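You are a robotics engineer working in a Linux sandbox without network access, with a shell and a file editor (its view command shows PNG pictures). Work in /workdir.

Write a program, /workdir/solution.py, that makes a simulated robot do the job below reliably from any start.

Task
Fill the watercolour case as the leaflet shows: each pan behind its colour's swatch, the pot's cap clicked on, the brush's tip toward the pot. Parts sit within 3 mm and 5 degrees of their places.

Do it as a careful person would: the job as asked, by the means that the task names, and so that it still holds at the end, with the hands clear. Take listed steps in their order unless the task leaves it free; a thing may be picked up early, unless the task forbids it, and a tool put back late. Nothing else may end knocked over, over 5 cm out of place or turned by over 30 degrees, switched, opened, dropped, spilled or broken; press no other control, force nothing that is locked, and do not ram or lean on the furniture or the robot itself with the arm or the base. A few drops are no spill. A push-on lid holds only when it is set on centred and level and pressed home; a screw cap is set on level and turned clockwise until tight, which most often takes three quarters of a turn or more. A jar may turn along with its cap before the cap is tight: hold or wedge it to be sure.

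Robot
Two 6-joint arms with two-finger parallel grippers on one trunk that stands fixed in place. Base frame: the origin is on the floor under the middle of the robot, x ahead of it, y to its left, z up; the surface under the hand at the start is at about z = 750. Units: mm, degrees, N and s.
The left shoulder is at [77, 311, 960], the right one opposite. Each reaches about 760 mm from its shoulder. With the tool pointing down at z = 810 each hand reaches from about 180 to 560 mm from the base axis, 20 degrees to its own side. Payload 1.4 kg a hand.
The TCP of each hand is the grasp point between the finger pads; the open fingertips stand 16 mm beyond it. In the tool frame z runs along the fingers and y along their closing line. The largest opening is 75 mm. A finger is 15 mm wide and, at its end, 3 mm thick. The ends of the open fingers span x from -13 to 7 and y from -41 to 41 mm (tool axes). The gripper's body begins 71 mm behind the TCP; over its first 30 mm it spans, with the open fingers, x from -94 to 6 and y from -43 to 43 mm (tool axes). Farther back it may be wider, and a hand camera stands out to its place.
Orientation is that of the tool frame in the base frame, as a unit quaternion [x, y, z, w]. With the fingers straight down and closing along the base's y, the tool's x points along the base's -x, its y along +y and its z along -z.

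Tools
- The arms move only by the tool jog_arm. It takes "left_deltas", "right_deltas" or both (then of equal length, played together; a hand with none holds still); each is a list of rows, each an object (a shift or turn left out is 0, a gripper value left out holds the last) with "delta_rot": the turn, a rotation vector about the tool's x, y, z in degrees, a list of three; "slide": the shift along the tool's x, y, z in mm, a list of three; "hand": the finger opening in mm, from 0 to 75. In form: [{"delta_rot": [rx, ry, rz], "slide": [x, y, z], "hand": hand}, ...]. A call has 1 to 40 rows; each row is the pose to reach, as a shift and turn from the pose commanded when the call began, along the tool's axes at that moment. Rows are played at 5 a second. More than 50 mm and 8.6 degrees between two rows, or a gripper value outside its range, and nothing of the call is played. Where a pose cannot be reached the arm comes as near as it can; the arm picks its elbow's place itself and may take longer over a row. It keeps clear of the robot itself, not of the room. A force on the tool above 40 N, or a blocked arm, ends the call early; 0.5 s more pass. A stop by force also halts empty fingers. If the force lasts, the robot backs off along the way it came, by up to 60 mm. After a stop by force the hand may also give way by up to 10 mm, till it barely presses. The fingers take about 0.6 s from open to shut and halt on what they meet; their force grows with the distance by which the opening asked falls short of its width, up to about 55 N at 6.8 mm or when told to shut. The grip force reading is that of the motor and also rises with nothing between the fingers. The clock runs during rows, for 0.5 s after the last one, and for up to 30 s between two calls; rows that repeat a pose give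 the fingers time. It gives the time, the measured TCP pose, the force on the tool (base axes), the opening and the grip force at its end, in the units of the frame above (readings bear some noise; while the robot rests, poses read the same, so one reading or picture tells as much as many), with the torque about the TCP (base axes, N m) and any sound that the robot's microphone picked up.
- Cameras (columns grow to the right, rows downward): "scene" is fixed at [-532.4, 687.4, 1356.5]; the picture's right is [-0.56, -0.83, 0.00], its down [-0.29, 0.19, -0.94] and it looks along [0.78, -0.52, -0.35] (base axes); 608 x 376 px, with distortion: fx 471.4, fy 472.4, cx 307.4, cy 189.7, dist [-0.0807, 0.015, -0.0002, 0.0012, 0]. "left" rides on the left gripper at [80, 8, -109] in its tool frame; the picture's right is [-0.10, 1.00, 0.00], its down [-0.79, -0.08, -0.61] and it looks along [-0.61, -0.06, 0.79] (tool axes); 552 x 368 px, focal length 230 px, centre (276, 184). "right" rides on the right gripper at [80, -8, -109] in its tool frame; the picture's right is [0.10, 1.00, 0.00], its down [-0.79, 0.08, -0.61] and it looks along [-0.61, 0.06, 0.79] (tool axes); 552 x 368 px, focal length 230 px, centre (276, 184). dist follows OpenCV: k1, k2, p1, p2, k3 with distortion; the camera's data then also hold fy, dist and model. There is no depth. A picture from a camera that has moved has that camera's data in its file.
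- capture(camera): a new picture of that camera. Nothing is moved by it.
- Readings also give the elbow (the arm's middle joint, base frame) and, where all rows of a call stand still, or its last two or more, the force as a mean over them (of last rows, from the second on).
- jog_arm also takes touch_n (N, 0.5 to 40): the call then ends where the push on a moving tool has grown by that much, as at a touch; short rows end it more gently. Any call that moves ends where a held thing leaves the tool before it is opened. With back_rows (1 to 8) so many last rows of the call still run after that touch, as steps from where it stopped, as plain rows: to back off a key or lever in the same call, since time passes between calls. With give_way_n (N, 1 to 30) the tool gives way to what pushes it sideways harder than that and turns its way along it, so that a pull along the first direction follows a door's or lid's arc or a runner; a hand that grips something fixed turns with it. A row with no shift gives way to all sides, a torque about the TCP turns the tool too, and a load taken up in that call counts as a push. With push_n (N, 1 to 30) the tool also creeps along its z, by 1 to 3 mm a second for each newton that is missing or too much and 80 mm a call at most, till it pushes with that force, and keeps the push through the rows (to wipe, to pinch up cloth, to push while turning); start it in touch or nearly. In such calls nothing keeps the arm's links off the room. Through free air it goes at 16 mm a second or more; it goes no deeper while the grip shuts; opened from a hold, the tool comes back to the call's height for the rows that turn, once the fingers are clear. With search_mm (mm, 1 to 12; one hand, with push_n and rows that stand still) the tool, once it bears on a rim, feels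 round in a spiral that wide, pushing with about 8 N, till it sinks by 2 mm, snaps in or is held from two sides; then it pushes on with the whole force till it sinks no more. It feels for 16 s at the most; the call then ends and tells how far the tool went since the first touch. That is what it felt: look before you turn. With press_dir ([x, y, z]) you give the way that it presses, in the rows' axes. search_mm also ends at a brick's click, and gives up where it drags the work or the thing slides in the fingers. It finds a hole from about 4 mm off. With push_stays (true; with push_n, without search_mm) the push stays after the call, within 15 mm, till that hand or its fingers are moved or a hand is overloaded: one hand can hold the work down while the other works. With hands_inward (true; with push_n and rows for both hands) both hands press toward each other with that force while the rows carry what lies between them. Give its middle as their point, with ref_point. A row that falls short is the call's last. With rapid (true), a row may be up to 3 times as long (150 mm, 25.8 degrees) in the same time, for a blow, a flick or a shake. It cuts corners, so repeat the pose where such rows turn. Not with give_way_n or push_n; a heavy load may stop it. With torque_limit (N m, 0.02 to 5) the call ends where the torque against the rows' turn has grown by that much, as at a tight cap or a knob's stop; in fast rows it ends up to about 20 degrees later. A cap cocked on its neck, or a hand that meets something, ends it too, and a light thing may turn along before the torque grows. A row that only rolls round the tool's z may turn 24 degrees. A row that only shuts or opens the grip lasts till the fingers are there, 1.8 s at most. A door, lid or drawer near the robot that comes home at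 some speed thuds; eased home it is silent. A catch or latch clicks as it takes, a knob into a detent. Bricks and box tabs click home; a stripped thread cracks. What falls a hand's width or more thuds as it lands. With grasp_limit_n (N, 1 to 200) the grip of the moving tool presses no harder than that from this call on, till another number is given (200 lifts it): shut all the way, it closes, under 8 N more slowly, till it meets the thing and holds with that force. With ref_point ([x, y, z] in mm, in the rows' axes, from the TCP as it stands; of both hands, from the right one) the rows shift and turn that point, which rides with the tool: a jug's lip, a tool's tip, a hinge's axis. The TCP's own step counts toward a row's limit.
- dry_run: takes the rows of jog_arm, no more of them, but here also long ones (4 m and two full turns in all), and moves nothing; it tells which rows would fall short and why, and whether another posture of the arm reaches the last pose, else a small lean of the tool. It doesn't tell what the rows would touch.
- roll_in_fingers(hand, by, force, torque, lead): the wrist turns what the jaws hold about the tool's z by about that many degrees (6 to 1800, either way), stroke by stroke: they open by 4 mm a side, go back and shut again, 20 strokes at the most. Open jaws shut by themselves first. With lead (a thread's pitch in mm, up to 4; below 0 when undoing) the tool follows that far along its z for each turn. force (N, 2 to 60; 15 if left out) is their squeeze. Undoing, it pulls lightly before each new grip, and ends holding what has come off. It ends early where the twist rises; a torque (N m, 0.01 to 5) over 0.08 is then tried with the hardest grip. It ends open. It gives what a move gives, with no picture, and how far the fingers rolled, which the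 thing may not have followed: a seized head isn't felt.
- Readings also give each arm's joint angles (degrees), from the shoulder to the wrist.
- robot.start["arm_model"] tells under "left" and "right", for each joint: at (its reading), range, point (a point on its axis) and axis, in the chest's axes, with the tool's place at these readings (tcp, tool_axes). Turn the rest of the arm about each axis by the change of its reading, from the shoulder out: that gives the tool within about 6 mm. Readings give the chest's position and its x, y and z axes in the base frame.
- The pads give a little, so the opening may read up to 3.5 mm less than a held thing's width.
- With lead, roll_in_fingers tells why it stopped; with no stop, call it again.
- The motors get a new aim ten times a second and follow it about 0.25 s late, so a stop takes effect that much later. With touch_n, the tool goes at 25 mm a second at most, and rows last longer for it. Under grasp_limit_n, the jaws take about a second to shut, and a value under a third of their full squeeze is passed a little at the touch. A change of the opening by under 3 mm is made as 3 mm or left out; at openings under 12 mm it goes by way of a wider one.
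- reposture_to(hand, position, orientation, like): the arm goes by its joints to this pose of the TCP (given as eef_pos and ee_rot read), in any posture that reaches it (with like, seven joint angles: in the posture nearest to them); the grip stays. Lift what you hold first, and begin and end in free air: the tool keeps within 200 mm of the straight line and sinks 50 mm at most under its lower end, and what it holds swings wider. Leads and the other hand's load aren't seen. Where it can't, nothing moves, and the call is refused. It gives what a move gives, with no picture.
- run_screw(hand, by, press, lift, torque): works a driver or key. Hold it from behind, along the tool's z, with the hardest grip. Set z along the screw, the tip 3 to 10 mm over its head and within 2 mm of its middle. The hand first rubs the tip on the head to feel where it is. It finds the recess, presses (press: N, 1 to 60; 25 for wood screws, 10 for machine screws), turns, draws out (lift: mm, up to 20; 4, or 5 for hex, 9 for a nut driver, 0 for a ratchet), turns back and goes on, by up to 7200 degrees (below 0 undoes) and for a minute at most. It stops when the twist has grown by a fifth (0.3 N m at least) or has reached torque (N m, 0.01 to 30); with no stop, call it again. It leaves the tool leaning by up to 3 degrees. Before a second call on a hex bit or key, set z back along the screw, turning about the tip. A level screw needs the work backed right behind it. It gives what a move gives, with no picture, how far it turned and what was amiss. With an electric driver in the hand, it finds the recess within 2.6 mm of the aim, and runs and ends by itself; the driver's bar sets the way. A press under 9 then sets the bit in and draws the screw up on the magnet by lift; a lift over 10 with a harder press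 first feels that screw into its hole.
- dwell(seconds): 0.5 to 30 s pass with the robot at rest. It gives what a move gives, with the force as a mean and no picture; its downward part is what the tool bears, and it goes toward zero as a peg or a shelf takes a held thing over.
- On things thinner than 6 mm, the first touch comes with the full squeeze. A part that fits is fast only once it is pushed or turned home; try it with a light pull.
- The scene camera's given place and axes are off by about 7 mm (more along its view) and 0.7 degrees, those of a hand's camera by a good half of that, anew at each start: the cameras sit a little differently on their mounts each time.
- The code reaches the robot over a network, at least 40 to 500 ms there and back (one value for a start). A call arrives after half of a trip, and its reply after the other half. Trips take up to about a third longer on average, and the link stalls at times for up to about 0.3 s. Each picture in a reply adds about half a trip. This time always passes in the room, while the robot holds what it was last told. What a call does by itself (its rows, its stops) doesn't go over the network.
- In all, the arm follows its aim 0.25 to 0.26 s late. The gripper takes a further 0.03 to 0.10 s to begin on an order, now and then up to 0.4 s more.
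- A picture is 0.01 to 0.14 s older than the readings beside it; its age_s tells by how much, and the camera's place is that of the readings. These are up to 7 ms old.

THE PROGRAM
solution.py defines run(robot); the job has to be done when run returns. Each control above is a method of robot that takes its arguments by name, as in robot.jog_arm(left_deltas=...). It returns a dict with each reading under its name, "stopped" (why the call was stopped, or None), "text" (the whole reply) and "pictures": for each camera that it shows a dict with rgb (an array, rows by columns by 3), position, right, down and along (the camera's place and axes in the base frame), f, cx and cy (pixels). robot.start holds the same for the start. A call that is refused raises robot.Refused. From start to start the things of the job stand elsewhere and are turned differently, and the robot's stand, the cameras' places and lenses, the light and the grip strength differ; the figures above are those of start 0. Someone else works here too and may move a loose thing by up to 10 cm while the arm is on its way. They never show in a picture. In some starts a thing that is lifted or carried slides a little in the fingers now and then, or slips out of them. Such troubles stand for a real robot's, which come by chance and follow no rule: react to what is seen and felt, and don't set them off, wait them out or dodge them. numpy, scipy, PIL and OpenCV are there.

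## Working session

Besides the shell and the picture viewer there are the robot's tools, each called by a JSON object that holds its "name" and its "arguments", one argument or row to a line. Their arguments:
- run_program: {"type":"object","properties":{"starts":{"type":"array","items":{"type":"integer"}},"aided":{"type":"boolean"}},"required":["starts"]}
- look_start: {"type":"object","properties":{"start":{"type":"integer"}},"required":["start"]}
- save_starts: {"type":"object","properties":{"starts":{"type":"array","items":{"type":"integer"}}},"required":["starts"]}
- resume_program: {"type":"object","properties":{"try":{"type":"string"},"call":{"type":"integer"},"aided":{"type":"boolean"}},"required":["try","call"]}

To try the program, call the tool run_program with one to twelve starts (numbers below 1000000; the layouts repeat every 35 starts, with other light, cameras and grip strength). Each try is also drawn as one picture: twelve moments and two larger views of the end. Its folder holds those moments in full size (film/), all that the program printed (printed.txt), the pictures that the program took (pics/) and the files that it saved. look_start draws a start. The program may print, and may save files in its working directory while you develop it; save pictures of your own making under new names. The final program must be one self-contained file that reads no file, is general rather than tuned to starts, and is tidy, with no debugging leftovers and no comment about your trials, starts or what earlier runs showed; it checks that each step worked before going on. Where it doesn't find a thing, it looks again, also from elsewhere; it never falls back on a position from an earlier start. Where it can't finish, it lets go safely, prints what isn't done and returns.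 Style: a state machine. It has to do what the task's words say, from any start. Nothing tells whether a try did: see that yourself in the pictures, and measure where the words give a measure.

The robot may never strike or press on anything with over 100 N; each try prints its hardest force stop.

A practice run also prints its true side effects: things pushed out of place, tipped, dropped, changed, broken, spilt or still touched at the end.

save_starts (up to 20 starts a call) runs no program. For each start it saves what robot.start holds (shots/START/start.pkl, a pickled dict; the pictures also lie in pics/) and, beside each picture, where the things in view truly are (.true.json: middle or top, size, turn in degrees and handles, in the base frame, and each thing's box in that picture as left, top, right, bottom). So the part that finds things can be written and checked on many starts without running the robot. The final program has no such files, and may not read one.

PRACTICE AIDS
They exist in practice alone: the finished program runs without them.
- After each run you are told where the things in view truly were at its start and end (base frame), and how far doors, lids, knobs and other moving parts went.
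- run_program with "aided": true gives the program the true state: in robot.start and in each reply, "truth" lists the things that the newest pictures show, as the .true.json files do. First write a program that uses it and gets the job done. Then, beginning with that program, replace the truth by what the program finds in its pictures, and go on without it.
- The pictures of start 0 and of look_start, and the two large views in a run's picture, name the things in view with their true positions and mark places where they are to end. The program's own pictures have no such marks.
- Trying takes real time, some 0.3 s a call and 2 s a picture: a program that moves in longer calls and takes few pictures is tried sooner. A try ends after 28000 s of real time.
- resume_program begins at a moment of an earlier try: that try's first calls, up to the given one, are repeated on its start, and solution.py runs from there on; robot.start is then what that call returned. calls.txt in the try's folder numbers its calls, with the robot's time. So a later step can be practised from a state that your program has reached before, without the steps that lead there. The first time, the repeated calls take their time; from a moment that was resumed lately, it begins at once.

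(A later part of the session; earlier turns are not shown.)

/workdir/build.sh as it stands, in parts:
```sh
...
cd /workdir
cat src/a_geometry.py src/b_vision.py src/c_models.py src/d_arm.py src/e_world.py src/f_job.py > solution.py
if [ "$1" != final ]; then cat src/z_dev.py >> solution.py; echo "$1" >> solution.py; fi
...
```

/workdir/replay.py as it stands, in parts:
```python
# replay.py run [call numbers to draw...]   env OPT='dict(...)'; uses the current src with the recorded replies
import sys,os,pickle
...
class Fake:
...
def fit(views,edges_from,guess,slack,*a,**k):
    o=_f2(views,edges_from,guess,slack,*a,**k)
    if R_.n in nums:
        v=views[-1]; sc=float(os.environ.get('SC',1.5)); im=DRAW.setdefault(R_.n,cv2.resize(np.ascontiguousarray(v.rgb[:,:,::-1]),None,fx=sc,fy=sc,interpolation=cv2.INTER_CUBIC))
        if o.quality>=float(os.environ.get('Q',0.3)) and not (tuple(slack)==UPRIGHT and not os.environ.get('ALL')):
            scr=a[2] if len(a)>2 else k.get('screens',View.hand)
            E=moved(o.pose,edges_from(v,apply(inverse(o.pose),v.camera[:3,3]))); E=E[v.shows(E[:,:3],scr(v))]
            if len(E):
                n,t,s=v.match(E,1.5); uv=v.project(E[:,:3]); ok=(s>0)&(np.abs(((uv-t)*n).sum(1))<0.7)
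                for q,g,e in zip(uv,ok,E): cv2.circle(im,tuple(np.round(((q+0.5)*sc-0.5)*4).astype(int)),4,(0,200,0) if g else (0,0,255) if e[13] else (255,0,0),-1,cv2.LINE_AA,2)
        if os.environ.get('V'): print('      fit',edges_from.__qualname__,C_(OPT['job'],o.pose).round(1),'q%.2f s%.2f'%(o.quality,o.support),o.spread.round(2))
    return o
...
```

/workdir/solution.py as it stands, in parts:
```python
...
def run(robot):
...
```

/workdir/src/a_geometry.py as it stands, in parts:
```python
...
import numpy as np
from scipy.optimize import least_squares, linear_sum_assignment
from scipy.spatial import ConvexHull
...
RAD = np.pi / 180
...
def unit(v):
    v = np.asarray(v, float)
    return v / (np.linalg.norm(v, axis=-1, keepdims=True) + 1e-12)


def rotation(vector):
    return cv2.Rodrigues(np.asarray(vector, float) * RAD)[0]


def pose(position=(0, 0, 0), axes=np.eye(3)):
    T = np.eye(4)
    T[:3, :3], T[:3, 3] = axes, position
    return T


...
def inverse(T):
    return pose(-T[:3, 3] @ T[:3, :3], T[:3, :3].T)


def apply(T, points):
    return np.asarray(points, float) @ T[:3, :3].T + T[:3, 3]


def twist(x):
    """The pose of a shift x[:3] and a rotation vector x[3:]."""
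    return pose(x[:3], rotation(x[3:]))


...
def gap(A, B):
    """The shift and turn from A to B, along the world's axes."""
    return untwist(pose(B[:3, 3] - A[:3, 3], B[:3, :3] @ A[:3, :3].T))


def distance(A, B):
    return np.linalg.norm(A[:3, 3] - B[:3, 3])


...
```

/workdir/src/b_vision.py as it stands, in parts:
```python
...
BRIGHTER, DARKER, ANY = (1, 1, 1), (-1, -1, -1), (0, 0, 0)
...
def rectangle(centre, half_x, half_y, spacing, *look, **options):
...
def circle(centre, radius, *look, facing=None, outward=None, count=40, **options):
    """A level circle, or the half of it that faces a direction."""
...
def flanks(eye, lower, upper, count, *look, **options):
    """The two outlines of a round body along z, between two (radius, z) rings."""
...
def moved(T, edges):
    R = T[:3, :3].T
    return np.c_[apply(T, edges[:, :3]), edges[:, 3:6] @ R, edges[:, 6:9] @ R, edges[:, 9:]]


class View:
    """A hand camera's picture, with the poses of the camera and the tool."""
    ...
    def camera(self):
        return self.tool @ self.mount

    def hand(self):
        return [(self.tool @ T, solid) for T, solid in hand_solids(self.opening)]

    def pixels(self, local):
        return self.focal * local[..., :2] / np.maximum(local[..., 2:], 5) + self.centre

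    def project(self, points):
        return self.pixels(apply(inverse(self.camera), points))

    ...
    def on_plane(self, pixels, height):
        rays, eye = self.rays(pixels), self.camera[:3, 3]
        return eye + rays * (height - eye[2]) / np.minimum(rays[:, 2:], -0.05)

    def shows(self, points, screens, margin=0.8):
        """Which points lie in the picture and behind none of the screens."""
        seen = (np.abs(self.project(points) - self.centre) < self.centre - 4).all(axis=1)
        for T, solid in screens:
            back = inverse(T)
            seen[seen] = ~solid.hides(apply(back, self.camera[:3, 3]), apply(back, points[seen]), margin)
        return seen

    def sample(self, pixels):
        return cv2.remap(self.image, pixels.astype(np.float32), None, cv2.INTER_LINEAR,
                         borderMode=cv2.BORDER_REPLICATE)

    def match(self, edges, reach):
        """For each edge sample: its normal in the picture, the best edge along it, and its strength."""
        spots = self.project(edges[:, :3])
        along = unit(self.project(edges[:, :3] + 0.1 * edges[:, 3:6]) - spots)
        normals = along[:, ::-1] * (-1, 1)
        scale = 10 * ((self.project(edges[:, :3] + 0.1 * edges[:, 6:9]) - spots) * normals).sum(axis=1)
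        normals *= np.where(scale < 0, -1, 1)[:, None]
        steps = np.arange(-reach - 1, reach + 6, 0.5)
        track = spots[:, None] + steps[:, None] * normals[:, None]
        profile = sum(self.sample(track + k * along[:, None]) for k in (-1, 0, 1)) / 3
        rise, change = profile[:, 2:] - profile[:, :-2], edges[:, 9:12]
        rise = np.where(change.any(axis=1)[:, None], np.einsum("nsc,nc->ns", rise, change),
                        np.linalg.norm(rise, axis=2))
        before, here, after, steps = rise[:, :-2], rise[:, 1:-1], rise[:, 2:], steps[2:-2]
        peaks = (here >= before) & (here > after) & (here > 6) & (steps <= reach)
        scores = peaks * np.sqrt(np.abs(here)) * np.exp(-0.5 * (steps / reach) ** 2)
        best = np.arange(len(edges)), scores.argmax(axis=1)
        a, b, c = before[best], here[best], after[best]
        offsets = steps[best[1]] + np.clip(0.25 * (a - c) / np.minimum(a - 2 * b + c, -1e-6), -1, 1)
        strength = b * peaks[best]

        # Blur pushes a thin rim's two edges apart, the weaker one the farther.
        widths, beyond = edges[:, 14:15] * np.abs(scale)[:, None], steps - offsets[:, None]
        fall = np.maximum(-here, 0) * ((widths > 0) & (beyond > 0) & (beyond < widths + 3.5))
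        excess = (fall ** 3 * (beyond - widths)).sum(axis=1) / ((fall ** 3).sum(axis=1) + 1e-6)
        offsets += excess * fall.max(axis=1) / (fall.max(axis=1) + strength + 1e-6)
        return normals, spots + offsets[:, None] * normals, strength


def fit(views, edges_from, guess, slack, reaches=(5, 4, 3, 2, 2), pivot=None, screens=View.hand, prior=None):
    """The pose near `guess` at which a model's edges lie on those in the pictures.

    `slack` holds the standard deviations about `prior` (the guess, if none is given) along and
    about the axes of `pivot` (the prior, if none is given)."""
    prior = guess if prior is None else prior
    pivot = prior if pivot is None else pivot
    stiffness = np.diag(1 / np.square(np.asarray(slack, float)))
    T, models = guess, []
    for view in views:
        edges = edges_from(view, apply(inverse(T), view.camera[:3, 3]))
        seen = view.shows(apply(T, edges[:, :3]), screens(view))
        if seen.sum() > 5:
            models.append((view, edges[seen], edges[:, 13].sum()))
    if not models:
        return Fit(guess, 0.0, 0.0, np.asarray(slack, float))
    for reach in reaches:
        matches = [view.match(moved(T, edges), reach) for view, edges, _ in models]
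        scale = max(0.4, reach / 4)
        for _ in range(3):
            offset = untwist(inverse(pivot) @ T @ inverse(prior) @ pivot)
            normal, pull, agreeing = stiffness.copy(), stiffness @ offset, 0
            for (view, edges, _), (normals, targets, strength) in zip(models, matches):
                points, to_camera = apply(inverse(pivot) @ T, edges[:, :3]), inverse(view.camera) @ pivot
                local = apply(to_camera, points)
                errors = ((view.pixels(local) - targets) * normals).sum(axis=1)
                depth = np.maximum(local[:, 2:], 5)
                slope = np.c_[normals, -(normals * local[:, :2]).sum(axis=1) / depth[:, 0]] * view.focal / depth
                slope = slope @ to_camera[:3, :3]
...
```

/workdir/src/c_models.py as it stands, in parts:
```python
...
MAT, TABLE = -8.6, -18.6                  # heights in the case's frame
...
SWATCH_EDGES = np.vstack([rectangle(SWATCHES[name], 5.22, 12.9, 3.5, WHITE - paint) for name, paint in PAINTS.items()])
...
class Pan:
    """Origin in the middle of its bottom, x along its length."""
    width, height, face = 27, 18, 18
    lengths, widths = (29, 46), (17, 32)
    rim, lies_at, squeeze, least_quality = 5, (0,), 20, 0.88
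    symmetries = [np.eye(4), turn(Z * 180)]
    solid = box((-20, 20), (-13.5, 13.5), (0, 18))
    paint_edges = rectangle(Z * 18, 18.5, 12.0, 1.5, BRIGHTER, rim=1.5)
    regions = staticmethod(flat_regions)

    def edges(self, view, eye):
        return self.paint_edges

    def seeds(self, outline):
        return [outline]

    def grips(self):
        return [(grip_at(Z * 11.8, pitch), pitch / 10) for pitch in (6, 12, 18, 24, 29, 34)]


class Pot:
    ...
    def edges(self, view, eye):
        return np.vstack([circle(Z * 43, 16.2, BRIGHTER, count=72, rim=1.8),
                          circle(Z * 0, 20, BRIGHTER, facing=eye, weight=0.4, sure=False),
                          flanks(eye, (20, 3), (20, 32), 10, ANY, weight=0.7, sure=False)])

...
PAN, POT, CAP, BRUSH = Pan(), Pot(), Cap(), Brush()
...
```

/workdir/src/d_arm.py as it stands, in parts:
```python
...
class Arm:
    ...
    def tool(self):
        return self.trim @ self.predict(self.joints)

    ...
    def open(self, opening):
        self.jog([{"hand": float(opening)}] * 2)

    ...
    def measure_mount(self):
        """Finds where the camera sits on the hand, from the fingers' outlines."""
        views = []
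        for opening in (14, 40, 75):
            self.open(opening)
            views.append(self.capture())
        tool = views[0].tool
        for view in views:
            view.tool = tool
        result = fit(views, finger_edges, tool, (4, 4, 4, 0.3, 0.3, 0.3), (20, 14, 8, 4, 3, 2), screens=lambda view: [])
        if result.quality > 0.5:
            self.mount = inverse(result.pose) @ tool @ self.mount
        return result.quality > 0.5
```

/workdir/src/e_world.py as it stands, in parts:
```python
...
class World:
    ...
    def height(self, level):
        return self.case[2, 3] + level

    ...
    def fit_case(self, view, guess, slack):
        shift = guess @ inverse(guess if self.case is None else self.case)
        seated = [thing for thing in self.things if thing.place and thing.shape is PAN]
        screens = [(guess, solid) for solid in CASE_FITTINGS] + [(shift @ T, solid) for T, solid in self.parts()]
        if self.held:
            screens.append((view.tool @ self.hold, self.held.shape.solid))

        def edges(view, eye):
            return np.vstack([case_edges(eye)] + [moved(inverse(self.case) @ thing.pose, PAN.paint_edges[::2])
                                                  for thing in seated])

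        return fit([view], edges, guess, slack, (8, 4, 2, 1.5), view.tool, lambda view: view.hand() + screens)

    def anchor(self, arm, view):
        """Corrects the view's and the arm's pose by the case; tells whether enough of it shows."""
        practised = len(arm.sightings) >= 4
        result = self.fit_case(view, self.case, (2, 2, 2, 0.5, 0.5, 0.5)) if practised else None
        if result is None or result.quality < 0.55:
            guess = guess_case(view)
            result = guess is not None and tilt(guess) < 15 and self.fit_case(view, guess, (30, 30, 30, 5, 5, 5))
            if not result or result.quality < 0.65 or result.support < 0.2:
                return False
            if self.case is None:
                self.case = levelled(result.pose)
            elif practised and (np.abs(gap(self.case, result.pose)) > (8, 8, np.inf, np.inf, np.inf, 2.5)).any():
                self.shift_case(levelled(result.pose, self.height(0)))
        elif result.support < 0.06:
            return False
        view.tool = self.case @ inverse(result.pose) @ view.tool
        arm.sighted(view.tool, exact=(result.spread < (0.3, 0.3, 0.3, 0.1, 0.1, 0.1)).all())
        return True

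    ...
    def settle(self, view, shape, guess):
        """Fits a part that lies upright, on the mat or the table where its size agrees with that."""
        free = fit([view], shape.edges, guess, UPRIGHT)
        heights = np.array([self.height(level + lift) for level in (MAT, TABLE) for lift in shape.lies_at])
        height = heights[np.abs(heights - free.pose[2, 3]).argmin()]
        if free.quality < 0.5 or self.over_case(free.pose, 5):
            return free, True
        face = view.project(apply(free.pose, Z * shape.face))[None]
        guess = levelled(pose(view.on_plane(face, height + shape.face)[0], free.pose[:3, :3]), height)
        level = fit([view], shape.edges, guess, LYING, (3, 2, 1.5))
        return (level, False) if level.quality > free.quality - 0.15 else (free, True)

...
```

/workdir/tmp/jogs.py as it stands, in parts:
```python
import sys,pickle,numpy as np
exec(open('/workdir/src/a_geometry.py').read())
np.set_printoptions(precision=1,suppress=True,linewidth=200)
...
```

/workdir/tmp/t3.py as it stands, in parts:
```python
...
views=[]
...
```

View /workdir/tmp/a.png

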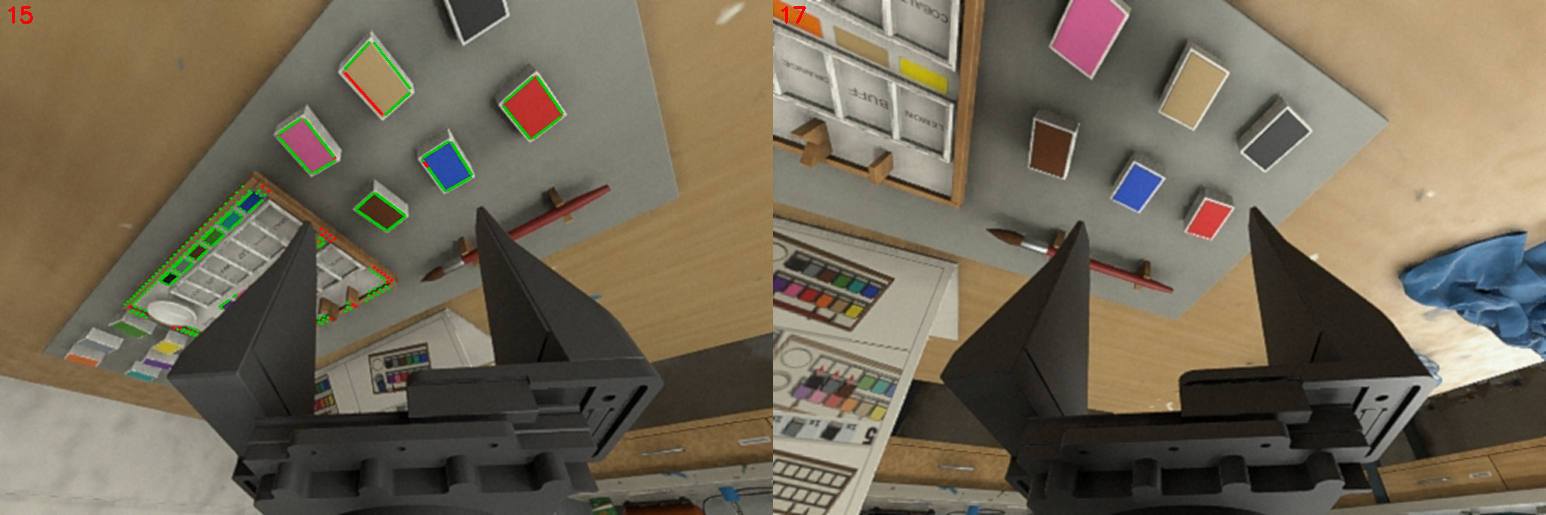

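```bash
cd /workdir && cat > tmp/t4.py <<'E'
exec(open('/workdir/tmp/t3.py').read().split("if __name__")[0])
sw=lambda v,e:SWATCH_EDGES
def two(view,G,r1,r2,slack=[2,2,2,.5,.5,.5]):
    f=fit([view],sw,G,slack,r1,view.tool,scr); s=f.support
    return fit([view],ce,f.pose,slack,r2,view.tool,scr,prior=G),s,f.quality
for r1,r2 in (((8,4,2),(2,1.5)),((6,4,2),(2,1.5)),((10,6,3,2),(2,1.5)),((10,6,3,2),(3,2,1.5))):
    for sig in (1,2):
        bad=[];n=0; rng=np.random.default_rng(0); errs=[]
        for view in views[::2]:
            G=view.tool@twist(rng.normal(size=6)*sig*np.array([1,1,1,.25,.25,.25]))@inverse(view.tool)
            f,s,q=two(view,G,r1,r2); e=gap(view.tool,inverse(f.pose)@view.tool); n+=1; errs.append(e)
            if np.abs(e[:3]).max()>1.2: bad.append((round(s,2),round(q,2),round(f.quality,2),round(np.abs(e[:3]).max(),1)))
        print(r1,r2,sig,n,len(bad),[tuple(map(float,b)) for b in bad],np.median(np.abs(errs),0))
for a,b,r in((18.5,12,1.5),(18.8,12.3,1.2),(18.8,12.2,1.3),(19,12.4,1.0)):
  PAN.paint_edges=rectangle(Z*18,a,b,1.5,BRIGHTER,rim=r)
  Z_={}
  for view in views:
    for i,c,yaw in view.v['pans']:
        T=pose((*c,MAT),rotation(Z*yaw/RAD)); d=distance(T,view.camera)
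        if d<300:
            f=fit([view],PAN.edges,T,(10,10,10,.5,.5,10))
            if f.support>0.9: Z_.setdefault((int(d//50)*50),[]).append(((f.pose[:3,3]-T[:3,3])@unit(T[:3,3]-view.camera[:3,3]))/d*100)
  print(a,b,r,[(k,len(Z_[k]),'%.2f+-%.2f'%(np.median(Z_[k]),np.std(Z_[k]))) for k in sorted(Z_)])
E
OMP_NUM_THREADS=1 timeout 500 python tmp/t4.py
```

```text
(8, 4, 2) (2, 1.5) 1 58 2 [(0.91, 0.95, 0.81, 1.2), (0.58, 0.58, 0.46, 4.6)] [0.17 0.09 0.15 0.05 0.05 0.04]
(8, 4, 2) (2, 1.5) 2 58 10 [(1.0, 1.0, 0.91, 1.6), (0.15, 0.4, 0.3, 3.8), (0.79, 0.94, 0.8, 1.7), (0.4, 0.74, 0.46, 10.4), (0.32, 0.45, 0.3, 1.6), (0.51, 0.51, 0.27, 2.4), (0.46, 0.46, 0.28, 3.6), (0.4, 0.5, 0.58, 1.4), (0.29, 0.31, 0.3, 1.8), (0.5, 0.5, 0.65, 2.4)] [0.21 0.12 0.25 0.06 0.09 0.05]
(6, 4, 2) (2, 1.5) 1 58 3 [(0.26, 0.55, 0.3, 3.1), (0.91, 0.95, 0.81, 1.3), (0.55, 0.55, 0.46, 4.5)] [0.17 0.1  0.15 0.05 0.05 0.04]
(6, 4, 2) (2, 1.5) 2 58 9 [(1.0, 1.0, 0.91, 1.6), (0.15, 0.4, 0.29, 3.8), (0.79, 0.94, 0.8, 1.7), (0.39, 0.72, 0.58, 10.8), (0.33, 0.46, 0.18, 4.4), (0.38, 0.38, 0.16, 2.7), (0.41, 0.41, 0.29, 3.7), (0.25, 0.31, 0.58, 1.7), (0.29, 0.3, 0.31, 1.8)] [0.2  0.12 0.22 0.06 0.09 0.05]
(10, 6, 3, 2) (2, 1.5) 1 58 4 [(0.3, 0.4, 0.7, 1.7), (0.91, 0.95, 0.81, 1.3), (0.35, 0.35, 0.5, 4.5), (0.55, 0.55, 0.64, 1.5)] [0.17 0.09 0.15 0.05 0.05 0.04]
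(10, 6, 3, 2) (2, 1.5) 2 58 10 [(1.0, 1.0, 0.91, 1.6), (0.15, 0.41, 0.37, 3.1), (0.79, 0.93, 0.8, 1.7), (0.4, 0.74, 0.54, 10.7), (0.33, 0.47, 0.19, 4.4), (0.5, 0.5, 0.29, 2.1), (0.46, 0.46, 0.27, 3.6), (0.31, 0.4, 0.24, 4.1), (0.27, 0.28, 0.3, 1.7), (0.52, 0.52, 0.61, 2.6)] [0.21 0.11 0.25 0.06 0.09 0.05]
(10, 6, 3, 2) (3, 2, 1.5) 1 58 2 [(0.91, 0.95, 0.81, 1.3), (0.35, 0.35, 0.49, 4.5)] [0.15 0.08 0.15 0.04 0.06 0.04]
(10, 6, 3, 2) (3, 2, 1.5) 2 58 7 [(1.0, 1.0, 0.91, 1.6), (0.15, 0.41, 0.35, 3.1), (0.79, 0.93, 0.8, 1.7), (0.4, 0.74, 0.6, 10.9), (0.33, 0.47, 0.22, 4.7), (0.46, 0.46, 0.3, 3.2), (0.27, 0.28, 0.32, 1.7)] [0.19 0.12 0.23 0.06 0.09 0.03]
18.5 12 1.5 [(150, 1, '-1.33+-0.00'), (200, 25, '-1.65+-0.71'), (250, 41, '-1.57+-0.80')]
18.8 12.3 1.2 [(150, 1, '-0.17+-0.00'), (200, 27, '-0.58+-0.71'), (250, 40, '-0.62+-0.83')]
18.8 12.2 1.3 [(150, 1, '-0.31+-0.00'), (200, 27, '-0.81+-0.66'), (250, 40, '-0.61+-0.81')]
19 12.4 1.0 [(150, 1, '0.13+-0.00'), (200, 26, '-0.35+-0.80'), (250, 39, '-0.16+-0.83')]
```

```bash
cd /workdir && python - <<'E'
import re
p='src/b_vision.py'; s=open(p).read()
old=s[s.index("    def match(self, edges, reach):"):s.index("        before, here, after, steps = ")]
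new='''    def profiles(self, edges, steps):
        """For each edge sample: its pixel, its normal in the picture, the pixels to a mm along that,
        and how much the colour changes in the expected way at each step along it."""
        spots = self.project(edges[:, :3])
        along = unit(self.project(edges[:, :3] + 0.1 * edges[:, 3:6]) - spots)
        normals = along[:, ::-1] * (-1, 1)
        scale = 10 * ((self.project(edges[:, :3] + 0.1 * edges[:, 6:9]) - spots) * normals).sum(axis=1)
        normals *= np.where(scale < 0, -1, 1)[:, None]
        track = spots[:, None] + steps[:, None] * normals[:, None]
        rise = sum(self.sample(track + k * along[:, None] + normals[:, None] / 2)
                   - self.sample(track + k * along[:, None] - normals[:, None] / 2) for k in (-1, 0, 1)) / 3
        change = edges[:, 9:12]
        return spots, normals, np.abs(scale), np.where(
            change.any(axis=1)[:, None], np.einsum("nsc,nc->ns", rise, change), np.linalg.norm(rise, axis=2))

    def vote(self, edges, reach):
        """Like `match`, but with one shift in the picture for all samples."""
        spots, normals, _, rise = self.profiles(edges, np.arange(-reach, reach + 1.0))
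        gain = np.sqrt(np.clip(gaussian_filter1d(rise, 1), 0, 60)) * edges[:, 12:13]
        shifts = np.array([shift for shift in itertools.product(range(-reach, reach + 1), repeat=2)
                           if np.hypot(*shift) <= reach])
        scores = np.take_along_axis(gain, np.round(normals @ shifts.T).astype(int) + reach, axis=1).sum(axis=0)
        best = (scores * (1 - 0.1 * np.hypot(*shifts.T) / reach)).argmax()
        return normals, spots + shifts[best], np.full(len(edges), 20)

    def match(self, edges, reach):
        """For each edge sample: its normal in the picture, the best edge along it, and its strength."""
        steps = np.arange(-reach - 0.5, reach + 5.5, 0.5)
        spots, normals, scale, rise = self.profiles(edges, steps)
'''
s=s.replace(old,new).replace("rise[:, 2:], steps[2:-2]","rise[:, 2:], steps[1:-1]").replace("np.abs(scale)[:, None], steps","scale[:, None], steps")
s=s.replace('''def fit(views, edges_from, guess, slack, reaches=(5, 4, 3, 2, 2), pivot=None, screens=View.hand, prior=None):
    """The pose near `guess` at which a model's edges lie on those in the pictures.

    `slack` holds the standard deviations about `prior` (the guess, if none is given) along and
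    about the axes of `pivot` (the prior, if none is given)."""
    prior = guess if prior is None else prior
    pivot = prior if pivot is None else pivot
''','''def fit(views, edges_from, guess, slack, search=0, reaches=(4, 3, 2, 2), pivot=None, screens=View.hand):
    """The pose near `guess` at which a model's edges lie on those in the pictures.

    `slack` holds the standard deviations about the guess, along and about the axes of `pivot` (the
    guess's own, if none is given). The model is first sought as a whole, within `search` pixels."""
    pivot = guess if pivot is None else pivot
''').replace('''    for reach in reaches:
        matches = [view.match(moved(T, edges), reach) for view, edges, _ in models]
''','''    for find, reach in [(View.vote, search)] * (search > 0) + [(View.match, reach) for reach in reaches]:
        matches = [find(view, moved(T, edges), reach) for view, edges, _ in models]
''').replace("inverse(prior) @ pivot","inverse(guess) @ pivot").replace("scale = max(0.4, reach / 4)","scale = np.clip(reach / 4, 0.4, 2)")
open(p,'w').write(s)
p='src/a_geometry.py'; s=open(p).read()
s=s.replace("from scipy.optimize","from scipy.ndimage import gaussian_filter1d\nfrom scipy.optimize"); open(p,'w').write(s)
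p='src/c_models.py'; s=open(p).read()
s=s.replace("rectangle(Z * 18, 18.5, 12.0, 1.5, BRIGHTER, rim=1.5)","rectangle(Z * 18, 19, 12.5, 1.5, BRIGHTER, rim=1)"); open(p,'w').write(s)
p='src/d_arm.py'; s=open(p).read()
s=s.replace("(4, 4, 4, 0.3, 0.3, 0.3), (20, 14, 8, 4, 3, 2), screens=lambda view: [])","(4, 4, 4, 0.3, 0.3, 0.3), reaches=(20, 14, 8, 4, 3, 2),\n                     screens=lambda view: [])"); open(p,'w').write(s)
E
cat > tmp/t4.py <<'E'
exec(open('/workdir/tmp/t3.py').read().split("if __name__")[0])
for se,r in ((12,(4,3,2,2)),(12,(3,2,2,1.5)),(16,(4,3,2,1.5)),(12,(5,4,3,2,1.5))):
    for sig in (1,2,3):
        bad=[];n=0; rng=np.random.default_rng(0); errs=[]; t=time.time()
        for view in views[::2]:
            G=view.tool@twist(rng.normal(size=6)*sig*np.array([1,1,1,.25,.25,.25]))@inverse(view.tool)
            f=fit([view],ce,G,[3,3,3,.7,.7,.7],se,r,view.tool,scr); e=gap(view.tool,inverse(f.pose)@view.tool); n+=1; errs.append(e)
            if np.abs(e[:3]).max()>1.2: bad.append((round(f.support,2),round(f.quality,2),round(np.abs(e[:3]).max(),1)))
        print(se,r,sig,n,len(bad),[tuple(map(float,b)) for b in bad],np.median(np.abs(errs),0),'%.3f'%((time.time()-t)/n))
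E
OMP_NUM_THREADS=1 timeout 500 python tmp/t4.py
```

```text
12 (4, 3, 2, 2) 1 58 4 [(0.73, 0.9, 1.4), (0.58, 0.8, 1.4), (0.27, 0.39, 3.2), (0.6, 0.72, 1.2)] [0.18 0.1  0.16 0.05 0.05 0.04] 0.031
12 (4, 3, 2, 2) 2 58 5 [(0.74, 0.91, 1.8), (0.51, 0.76, 2.2), (0.17, 0.26, 4.9), (0.41, 0.52, 2.4), (0.27, 0.33, 4.6)] [0.2  0.1  0.19 0.06 0.07 0.04] 0.031
12 (4, 3, 2, 2) 3 58 11 [(0.73, 0.91, 2.2), (0.32, 0.47, 8.5), (0.45, 0.71, 2.7), (0.29, 0.53, 2.4), (0.42, 0.66, 11.2), (0.18, 0.27, 5.8), (0.43, 0.7, 1.2), (0.26, 0.33, 3.0), (0.31, 0.4, 5.5), (0.24, 0.28, 1.8), (0.78, 0.88, 1.2)] [0.22 0.15 0.26 0.07 0.12 0.04] 0.031
12 (3, 2, 2, 1.5) 1 58 5 [(0.74, 0.91, 1.4), (0.59, 0.81, 1.4), (0.28, 0.4, 3.1), (0.59, 0.71, 1.2), (0.41, 0.71, 1.2)] [0.16 0.09 0.16 0.05 0.04 0.03] 0.027
12 (3, 2, 2, 1.5) 2 58 6 [(0.73, 0.91, 1.8), (0.51, 0.76, 2.2), (0.18, 0.27, 5.0), (0.42, 0.53, 2.6), (0.29, 0.36, 5.3), (0.44, 0.73, 1.3)] [0.19 0.1  0.18 0.06 0.05 0.04] 0.021
12 (3, 2, 2, 1.5) 3 58 12 [(0.73, 0.91, 2.1), (0.25, 0.36, 9.1), (0.32, 0.47, 8.5), (0.45, 0.71, 2.8), (0.3, 0.55, 2.9), (0.42, 0.65, 11.2), (0.18, 0.29, 6.1), (0.43, 0.69, 1.2), (0.24, 0.3, 3.9), (0.3, 0.39, 5.4), (0.25, 0.29, 2.0), (0.45, 0.72, 1.2)] [0.22 0.13 0.21 0.06 0.1  0.05] 0.025
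16 (4, 3, 2, 1.5) 1 58 4 [(0.73, 0.9, 1.4), (0.59, 0.81, 1.3), (0.28, 0.4, 3.2), (0.59, 0.72, 1.2)] [0.16 0.09 0.16 0.05 0.04 0.03] 0.026
16 (4, 3, 2, 1.5) 2 58 6 [(0.74, 0.91, 1.8), (0.5, 0.76, 2.3), (0.18, 0.27, 4.9), (0.41, 0.52, 2.5), (0.28, 0.35, 4.8), (0.43, 0.71, 1.2)] [0.19 0.11 0.17 0.06 0.06 0.04] 0.030
16 (4, 3, 2, 1.5) 3 58 11 [(0.73, 0.91, 2.1), (0.32, 0.47, 8.5), (0.45, 0.71, 2.8), (0.29, 0.53, 2.4), (0.42, 0.66, 11.2), (0.18, 0.27, 5.8), (0.42, 0.68, 1.2), (0.29, 0.36, 5.8), (0.3, 0.39, 5.4), (0.24, 0.28, 1.9), (0.45, 0.71, 1.2)] [0.19 0.12 0.2  0.07 0.1  0.04] 0.023
12 (5, 4, 3, 2, 1.5) 1 58 3 [(0.73, 0.9, 1.4), (0.59, 0.81, 1.3), (0.26, 0.37, 3.1)] [0.16 0.09 0.16 0.04 0.05 0.03] 0.027
12 (5, 4, 3, 2, 1.5) 2 58 5 [(0.73, 0.91, 1.8), (0.51, 0.76, 2.2), (0.25, 0.38, 2.7), (0.41, 0.52, 2.5), (0.43, 0.72, 1.2)] [0.19 0.1  0.17 0.06 0.05 0.04] 0.026
12 (5, 4, 3, 2, 1.5) 3 58 8 [(0.73, 0.91, 2.1), (0.32, 0.47, 8.5), (0.45, 0.71, 2.8), (0.42, 0.66, 11.2), (0.19, 0.29, 5.8), (0.43, 0.69, 1.2), (0.25, 0.32, 5.2), (0.3, 0.38, 5.4)] [0.2  0.12 0.2  0.07 0.1  0.04] 0.025
```

```bash
cd /workdir && python - <<'E'
p='src/e_world.py'; s=open(p).read()
s=s.replace("return fit([view], edges, guess, slack, (8, 4, 2, 1.5), view.tool, lambda view: view.hand() + screens)","return fit([view], edges, guess, slack, 12, (5, 4, 3, 2, 1.5), view.tool, lambda view: view.hand() + screens)")
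s=s.replace("LYING, (3, 2, 1.5))","LYING, reaches=(3, 2, 1.5))").replace("len(arm.sightings) >= 4","len(arm.sightings) >= 3").replace("exact=(result.spread < (0.3, 0.3, 0.3, 0.1, 0.1, 0.1)).all()","exact=result.support > 0.3")
open(p,'w').write(s)
s=open('replay.py').read().replace("scr=a[2] if len(a)>2","scr=a[3] if len(a)>3"); open('replay.py','w').write(s)
E
OMP_NUM_THREADS=1 OPT='dict(survey=1)' V=1 ALL=1 SC=1.4 timeout 200 python replay.py 007_start4 31 33 35 37 39 | grep -v "Pan.edges" | grep -v " pan " | cut -c1-170
```

```text
== SURVEY None #0
   mount q0.87
   #9 case [-2.3 -8.6 -1.8  3.5 -0.9 -0. ] q0.98 s0.75
   #11 case [-0.1  0.6  0.6 -0.4 -0.5  0.1] q0.93 s0.76
   #13 case [ 0.1 -1.8  1.2 -0.3  0.  -0.1] q0.95 s0.82
   #15 case [ 1.1  0.3  1.9 -0.6 -0.2  0.2] q0.81 s0.45
   #17 case [ 0.4 -2.5  1.2 -0.4 -0.2  0. ] q0.77 s0.18
   #19 case [-0.  -0.2  0.7 -0.3 -0.3  0.2] q0.77 s0.19
   mount q0.88
   #29 case [-4.  -6.7  2.7 -0.3 -1.8  0.1] q0.93 s0.77
      fit World.fit_case.<locals>.edges [-1.1  0.4  0.3  0.2  0.1  0.1] q0.90 s0.71 [0.38 0.41 0.44 0.17 0.21 0.08]
   #31 case [ 0.8  0.  -0.1 -0.2 -0.1 -0.1] q0.90 s0.71
      fit Pot.edges [-90.4 117.9  -9.8  -0.1   0.2  83.7] q0.57 s0.57 [3.97 1.36 2.06 0.47 0.48 9.91]
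      fit Pot.edges [  93.3 -214.2  -10.6    0.1    0.2    3.5] q0.49 s0.35 [3.21 1.25 2.15 0.48 0.45 9.97]
      fit World.fit_case.<locals>.edges [-1.3 -1.6  0.2 -0.   0.2 -0.1] q0.95 s0.74 [0.29 0.24 0.32 0.11 0.16 0.06]
   #33 case [ 1.1  1.5 -0.3  0.  -0.2  0.1] q0.95 s0.74
      fit Pot.edges [  39.4 -248.9   -7.3   -0.    -0.1   48.4] q0.61 s0.61 [0.58 3.34 2.19 0.49 0.46 9.99]
      fit Pot.edges [  40.6 -250.3   -8.5    0.    -0.    48.4] q0.60 s0.60 [ 0.31  0.96  0.57  0.3   0.29 10.  ]
      fit Pot.edges [ 59.8 151.6  -8.7   0.1  -0.1 136.5] q0.39 s0.31 [ 0.59  5.46  2.75  0.47  0.48 10.  ]
      fit Cap.edges [  97.7 -308.1  -15.3    0.2   -0.1  120.6] q0.97 s0.97 [5.48 1.64 3.14 0.48 0.47 7.8 ]
      fit Cap.edges [ 101.8 -312.2  -18.7    0.1   -0.   120.6] q0.95 s0.95 [ 0.97  0.34  0.55  0.29  0.28 10.  ]
      fit World.fit_case.<locals>.edges [-2.3 -0.7 -1.5 -0.2  0.2  0.1] q0.84 s0.56 [0.68 0.72 1.23 0.17 0.24 0.11]
   #35 case [ 1.5  0.4  0.6  0.2 -0.2 -0.1] q0.84 s0.56
      fit Pot.edges [  99.3 -210.3  -16.5   -0.1    0.1   63.8] q1.00 s1.00 [2.81 2.36 2.33 0.47 0.47 9.8 ]
      fit Pot.edges [ 101.8 -209.1  -18.6   -0.     0.    63.8] q1.00 s1.00 [ 0.68  0.59  0.57  0.29  0.29 10.  ]
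      fit Cap.edges [  99.1 -299.1  -18.5    0.     0.1   17.9] q0.95 s0.95 [1.95 1.62 1.91 0.49 0.49 9.85]
      fit Cap.edges [  99.3 -299.1  -18.7    0.     0.1   17.9] q0.94 s0.94 [ 0.61  0.27  0.56  0.3   0.29 10.  ]
      fit World.fit_case.<locals>.edges [-1.2 -0.8 -1.9 -0.2  0.1  0. ] q0.87 s0.13 [1.11 0.92 1.5  0.32 0.38 0.29]
   #37 case [ 0.8  0.5  1.1  0.2 -0.1 -0. ] q0.87 s0.13
      fit Cap.edges [ 100.1 -304.3  -18.8    0.1   -0.   148.3] q0.94 s0.94 [2.95 1.98 2.48 0.49 0.49 9.5 ]
      fit Cap.edges [ 100.1 -304.3  -18.8    0.1   -0.   148.8] q0.94 s0.94 [0.73 0.29 0.57 0.3  0.29 9.98]
      fit Brush.edges [ 159.6 -120.1   12.6    0.    -0.    93.7] q0.07 s0.06 [5.89 8.54 6.01 0.5  0.5  6.85]
      fit Brush.edges [ 162.7 -177.3    9.4    0.     0.   -88.3] q0.00 s0.00 [10.  10.  10.   0.5  0.5 10. ]
      fit World.fit_case.<locals>.edges [-1.2  0.1 -0.8 -0.1  0.1  0.2] q0.94 s0.14 [0.89 0.86 1.41 0.35 0.36 0.27]
   #39 case [ 0.4 -0.3  0.6  0.1 -0.1 -0.2] q0.94 s0.14
      fit Pot.edges [  96.1 -213.   -14.5    0.1   -0.    50.1] q0.99 s0.99 [1.61 1.49 1.59 0.46 0.47 9.92]
      fit Pot.edges [ 100.1 -212.1  -18.5   -0.    -0.1   55.6] q0.83 s0.83 [0.61 0.45 0.58 0.29 0.29 6.27]
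      fit Pot.edges [  -7.  -289.9  -16.3    0.    -0.    93. ] q0.21 s0.15 [0.85 1.03 2.18 0.5  0.5  9.98]
      fit Cap.edges [  96.3 -301.9  -16.8    0.1    0.   131.8] q0.94 s0.94 [1.13 1.29 1.4  0.49 0.49 9.92]
      fit Cap.edges [  97.7 -302.2  -18.4   -0.     0.   130. ] q0.94 s0.94 [0.43 0.34 0.54 0.3  0.29 9.79]
      fit Brush.edges [164.  -60.3  10.7   0.   -0.   93.2] q0.08 s0.07 [7.11 7.86 4.79 0.5  0.5  6.23]
      fit Brush.edges [ 165.9 -114.5    9.2   -0.    -0.   -82.8] q0.07 s0.05 [5.45 8.81 7.27 0.5  0.5  7.1 ]
left err [ -0.29   0.13  -0.28   1.     2.83  -1.17  -5.42 -20.38  -0.93] n 4 mount [-3.68  1.79  0.21 -0.08  0.1  -0.23]
right err [  1.29  -0.58   0.01  -0.68   1.73   0.5   -1.87 -13.64  -3.38] n 4 mount [-0.29 -1.97  5.24 -0.04 -0.17 -0.04]
   water pot (array([ 101.82, -209.06,  -18.62,   63.79]), 1, False)
   pot cap (array([  97.7 , -302.17,  -18.38,  129.97]), 4, False)
   brush (array([101.08, 257.16,   9.31, -90.45]), 1, False)
   things 15
calls 39 pics 18 cpu 4
```

View /workdir/tmp/a.png

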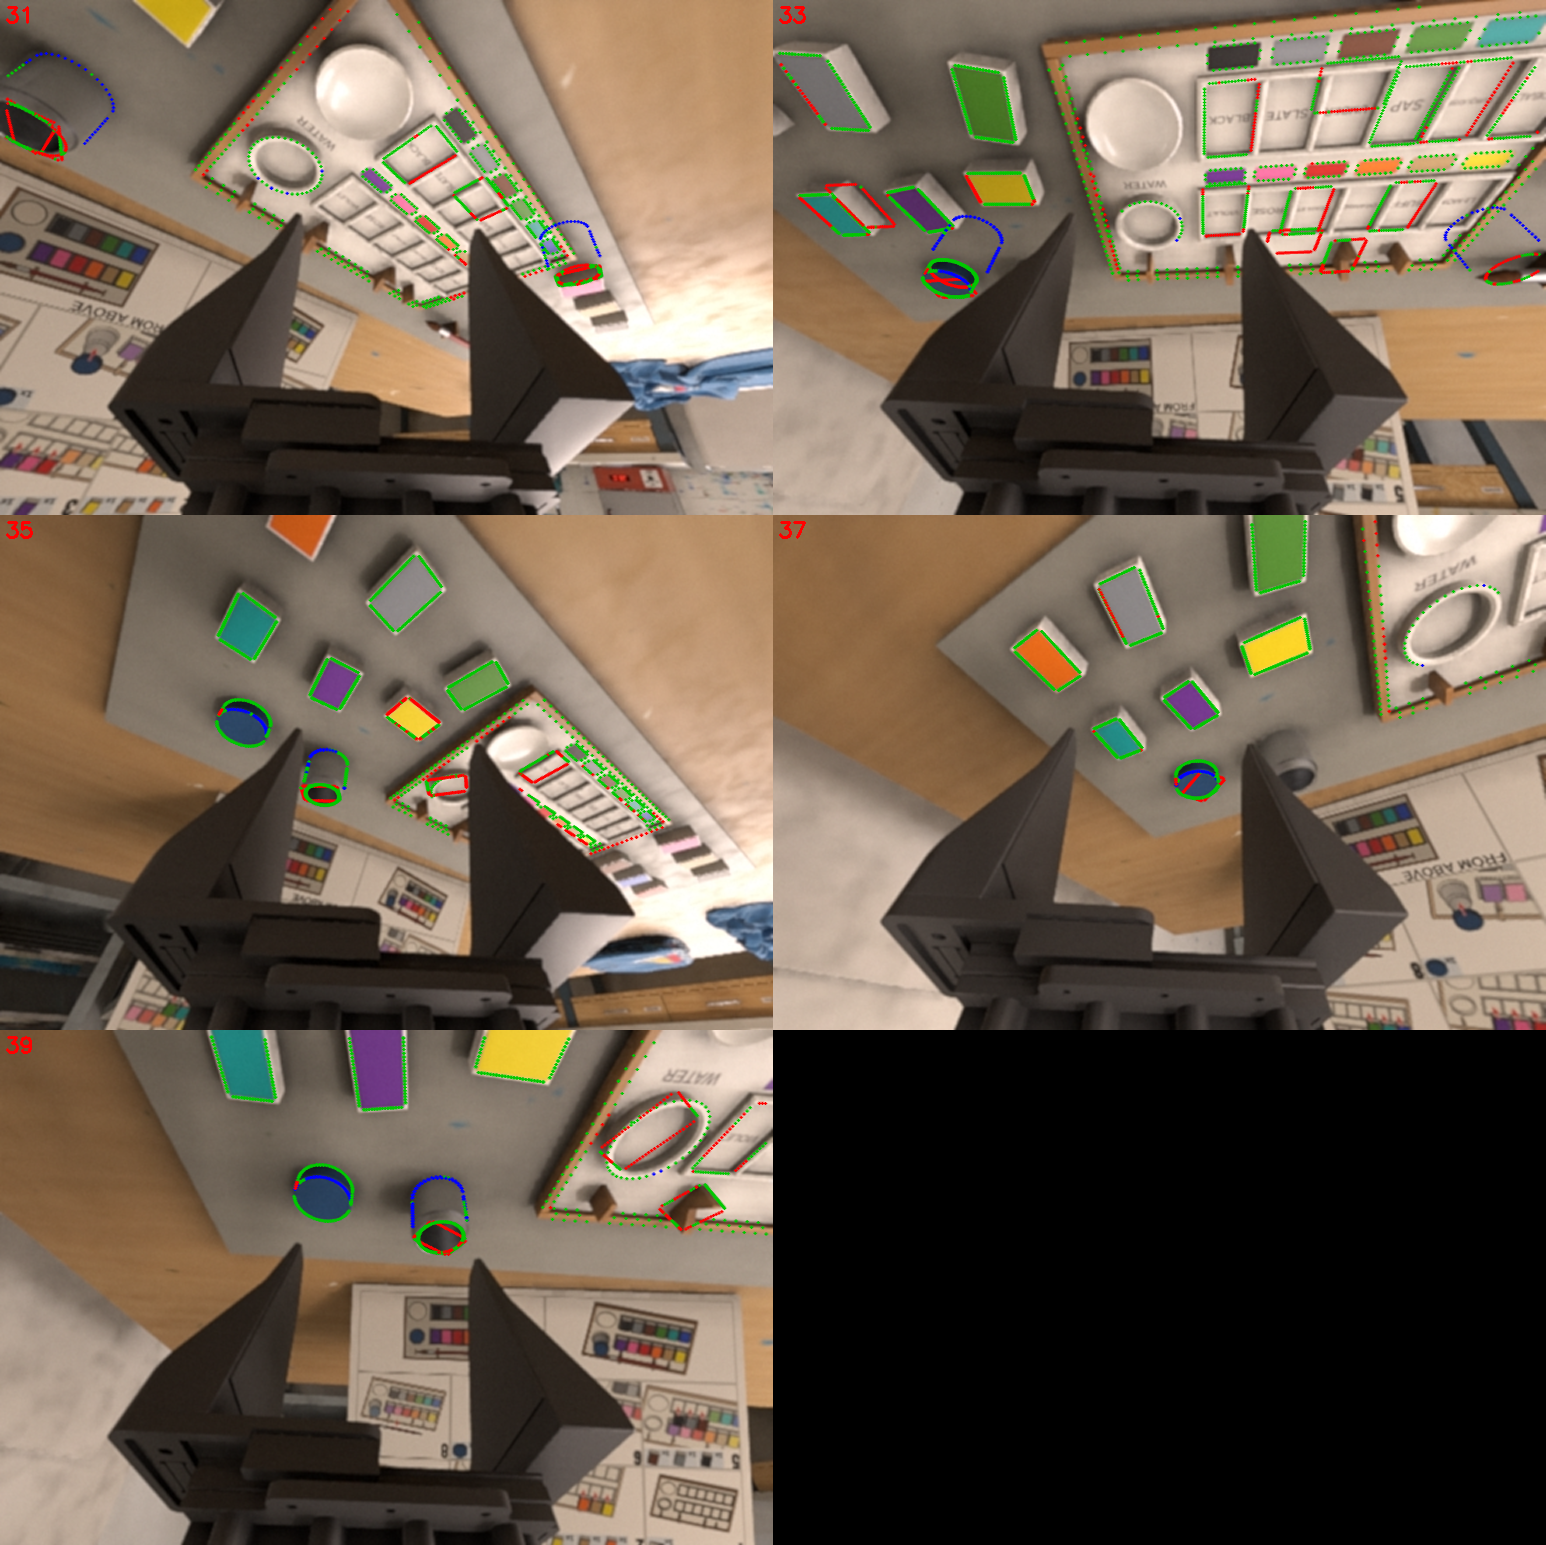

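```bash
cd /workdir && cat > tmp/dims.py <<'E'
import sys; sys.argv=['x',sys.argv[1]]
exec(open('/workdir/replay.py').read().split("if __name__")[0])
OPT.update(survey=1)
VS=[]; _n=World.notice
def notice(s,v): VS.append(v)
World.notice=notice
import io,contextlib
with contextlib.redirect_stdout(io.StringIO()): run(Fake())
W=OPT['job'].world
def dims(name,T,mk,x0,views):
    x=np.array(x0,float)
    for reach in (4,3,2,2):
        M=[]
        for v in views:
            eye=apply(inverse(T),v.camera[:3,3]); E=moved(T,mk(x,eye)); ok=v.shows(E[:,:3],v.hand())
            if ok.sum()>10:
                n,t,s=v.match(E[ok],reach); M.append((v,eye,ok,n,t,s))
        res=lambda x:np.concatenate([((v.project(apply(T,mk(x,eye)[ok,:3]))-t)*n).sum(1)*np.sqrt(np.minimum(s/20,1)) for v,eye,ok,n,t,s in M]+[(x-x0)/5])
        o=least_squares(res,x,loss='cauchy',f_scale=0.5); x=o.x
    print(name,x,len(M),np.median(np.abs(o.fun)))
views=[v for v in VS if distance(v.camera,W.case@pose((88,-260,0)))<300]
b=Cap.off_blue
dims('cap',W.case@pose((88,-300,MAT)),lambda x,eye:moved(pose((x[0],x[1],0)),np.vstack([circle(Z*x[3],x[2],b,facing=-eye,count=60),circle(Z*x[3],x[2],ANY,facing=eye,count=60),circle(Z*x[4],x[2],b,facing=eye,count=60),flanks(eye,(x[2],1),(x[2],13),5,b)])),[0,0,21,14,0],views)
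dims('pot',W.case@pose((88,-215,MAT)),lambda x,eye:moved(pose((x[0],x[1],0)),np.vstack([circle(Z*x[3],x[2],BRIGHTER,count=72,rim=1.8),circle(Z*0,x[4],BRIGHTER,facing=eye),flanks(eye,(x[4],3),(x[4],32),10,ANY)])),[0,0,15.7,43,20],views)
v=VS[-3]; print(apply(inverse(W.case),v.on_plane(np.array([[106,197.],[148,0]])/1.4,W.height(MAT))))
E
OMP_NUM_THREADS=1 timeout 200 python tmp/dims.py 007_start4; ls runs/007_start4/pics | tail -100 | grep right | grep png | tail -3; python - <<'E'
import cv2,glob
fs=sorted(glob.glob('/workdir/runs/007_start4/pics/*right*.png'))
im=cv2.imread(fs[-1]); cv2.imwrite('/workdir/tmp/b.png',cv2.resize(im[80:185,195:350],None,fx=7,fy=7,interpolation=cv2.INTER_CUBIC))
E
```

```text
cap [ 0.85  0.09 21.14 13.31  2.08] 1 0.09760476481666089
pot [ 0.57  0.03 15.45 44.12 19.98] 2 0.1242269477644595
[[ 162.44 -398.79   -8.6 ]
 [ -16.76 -396.96   -8.6 ]]
043_right.png
046_right.png
048_right.png
```

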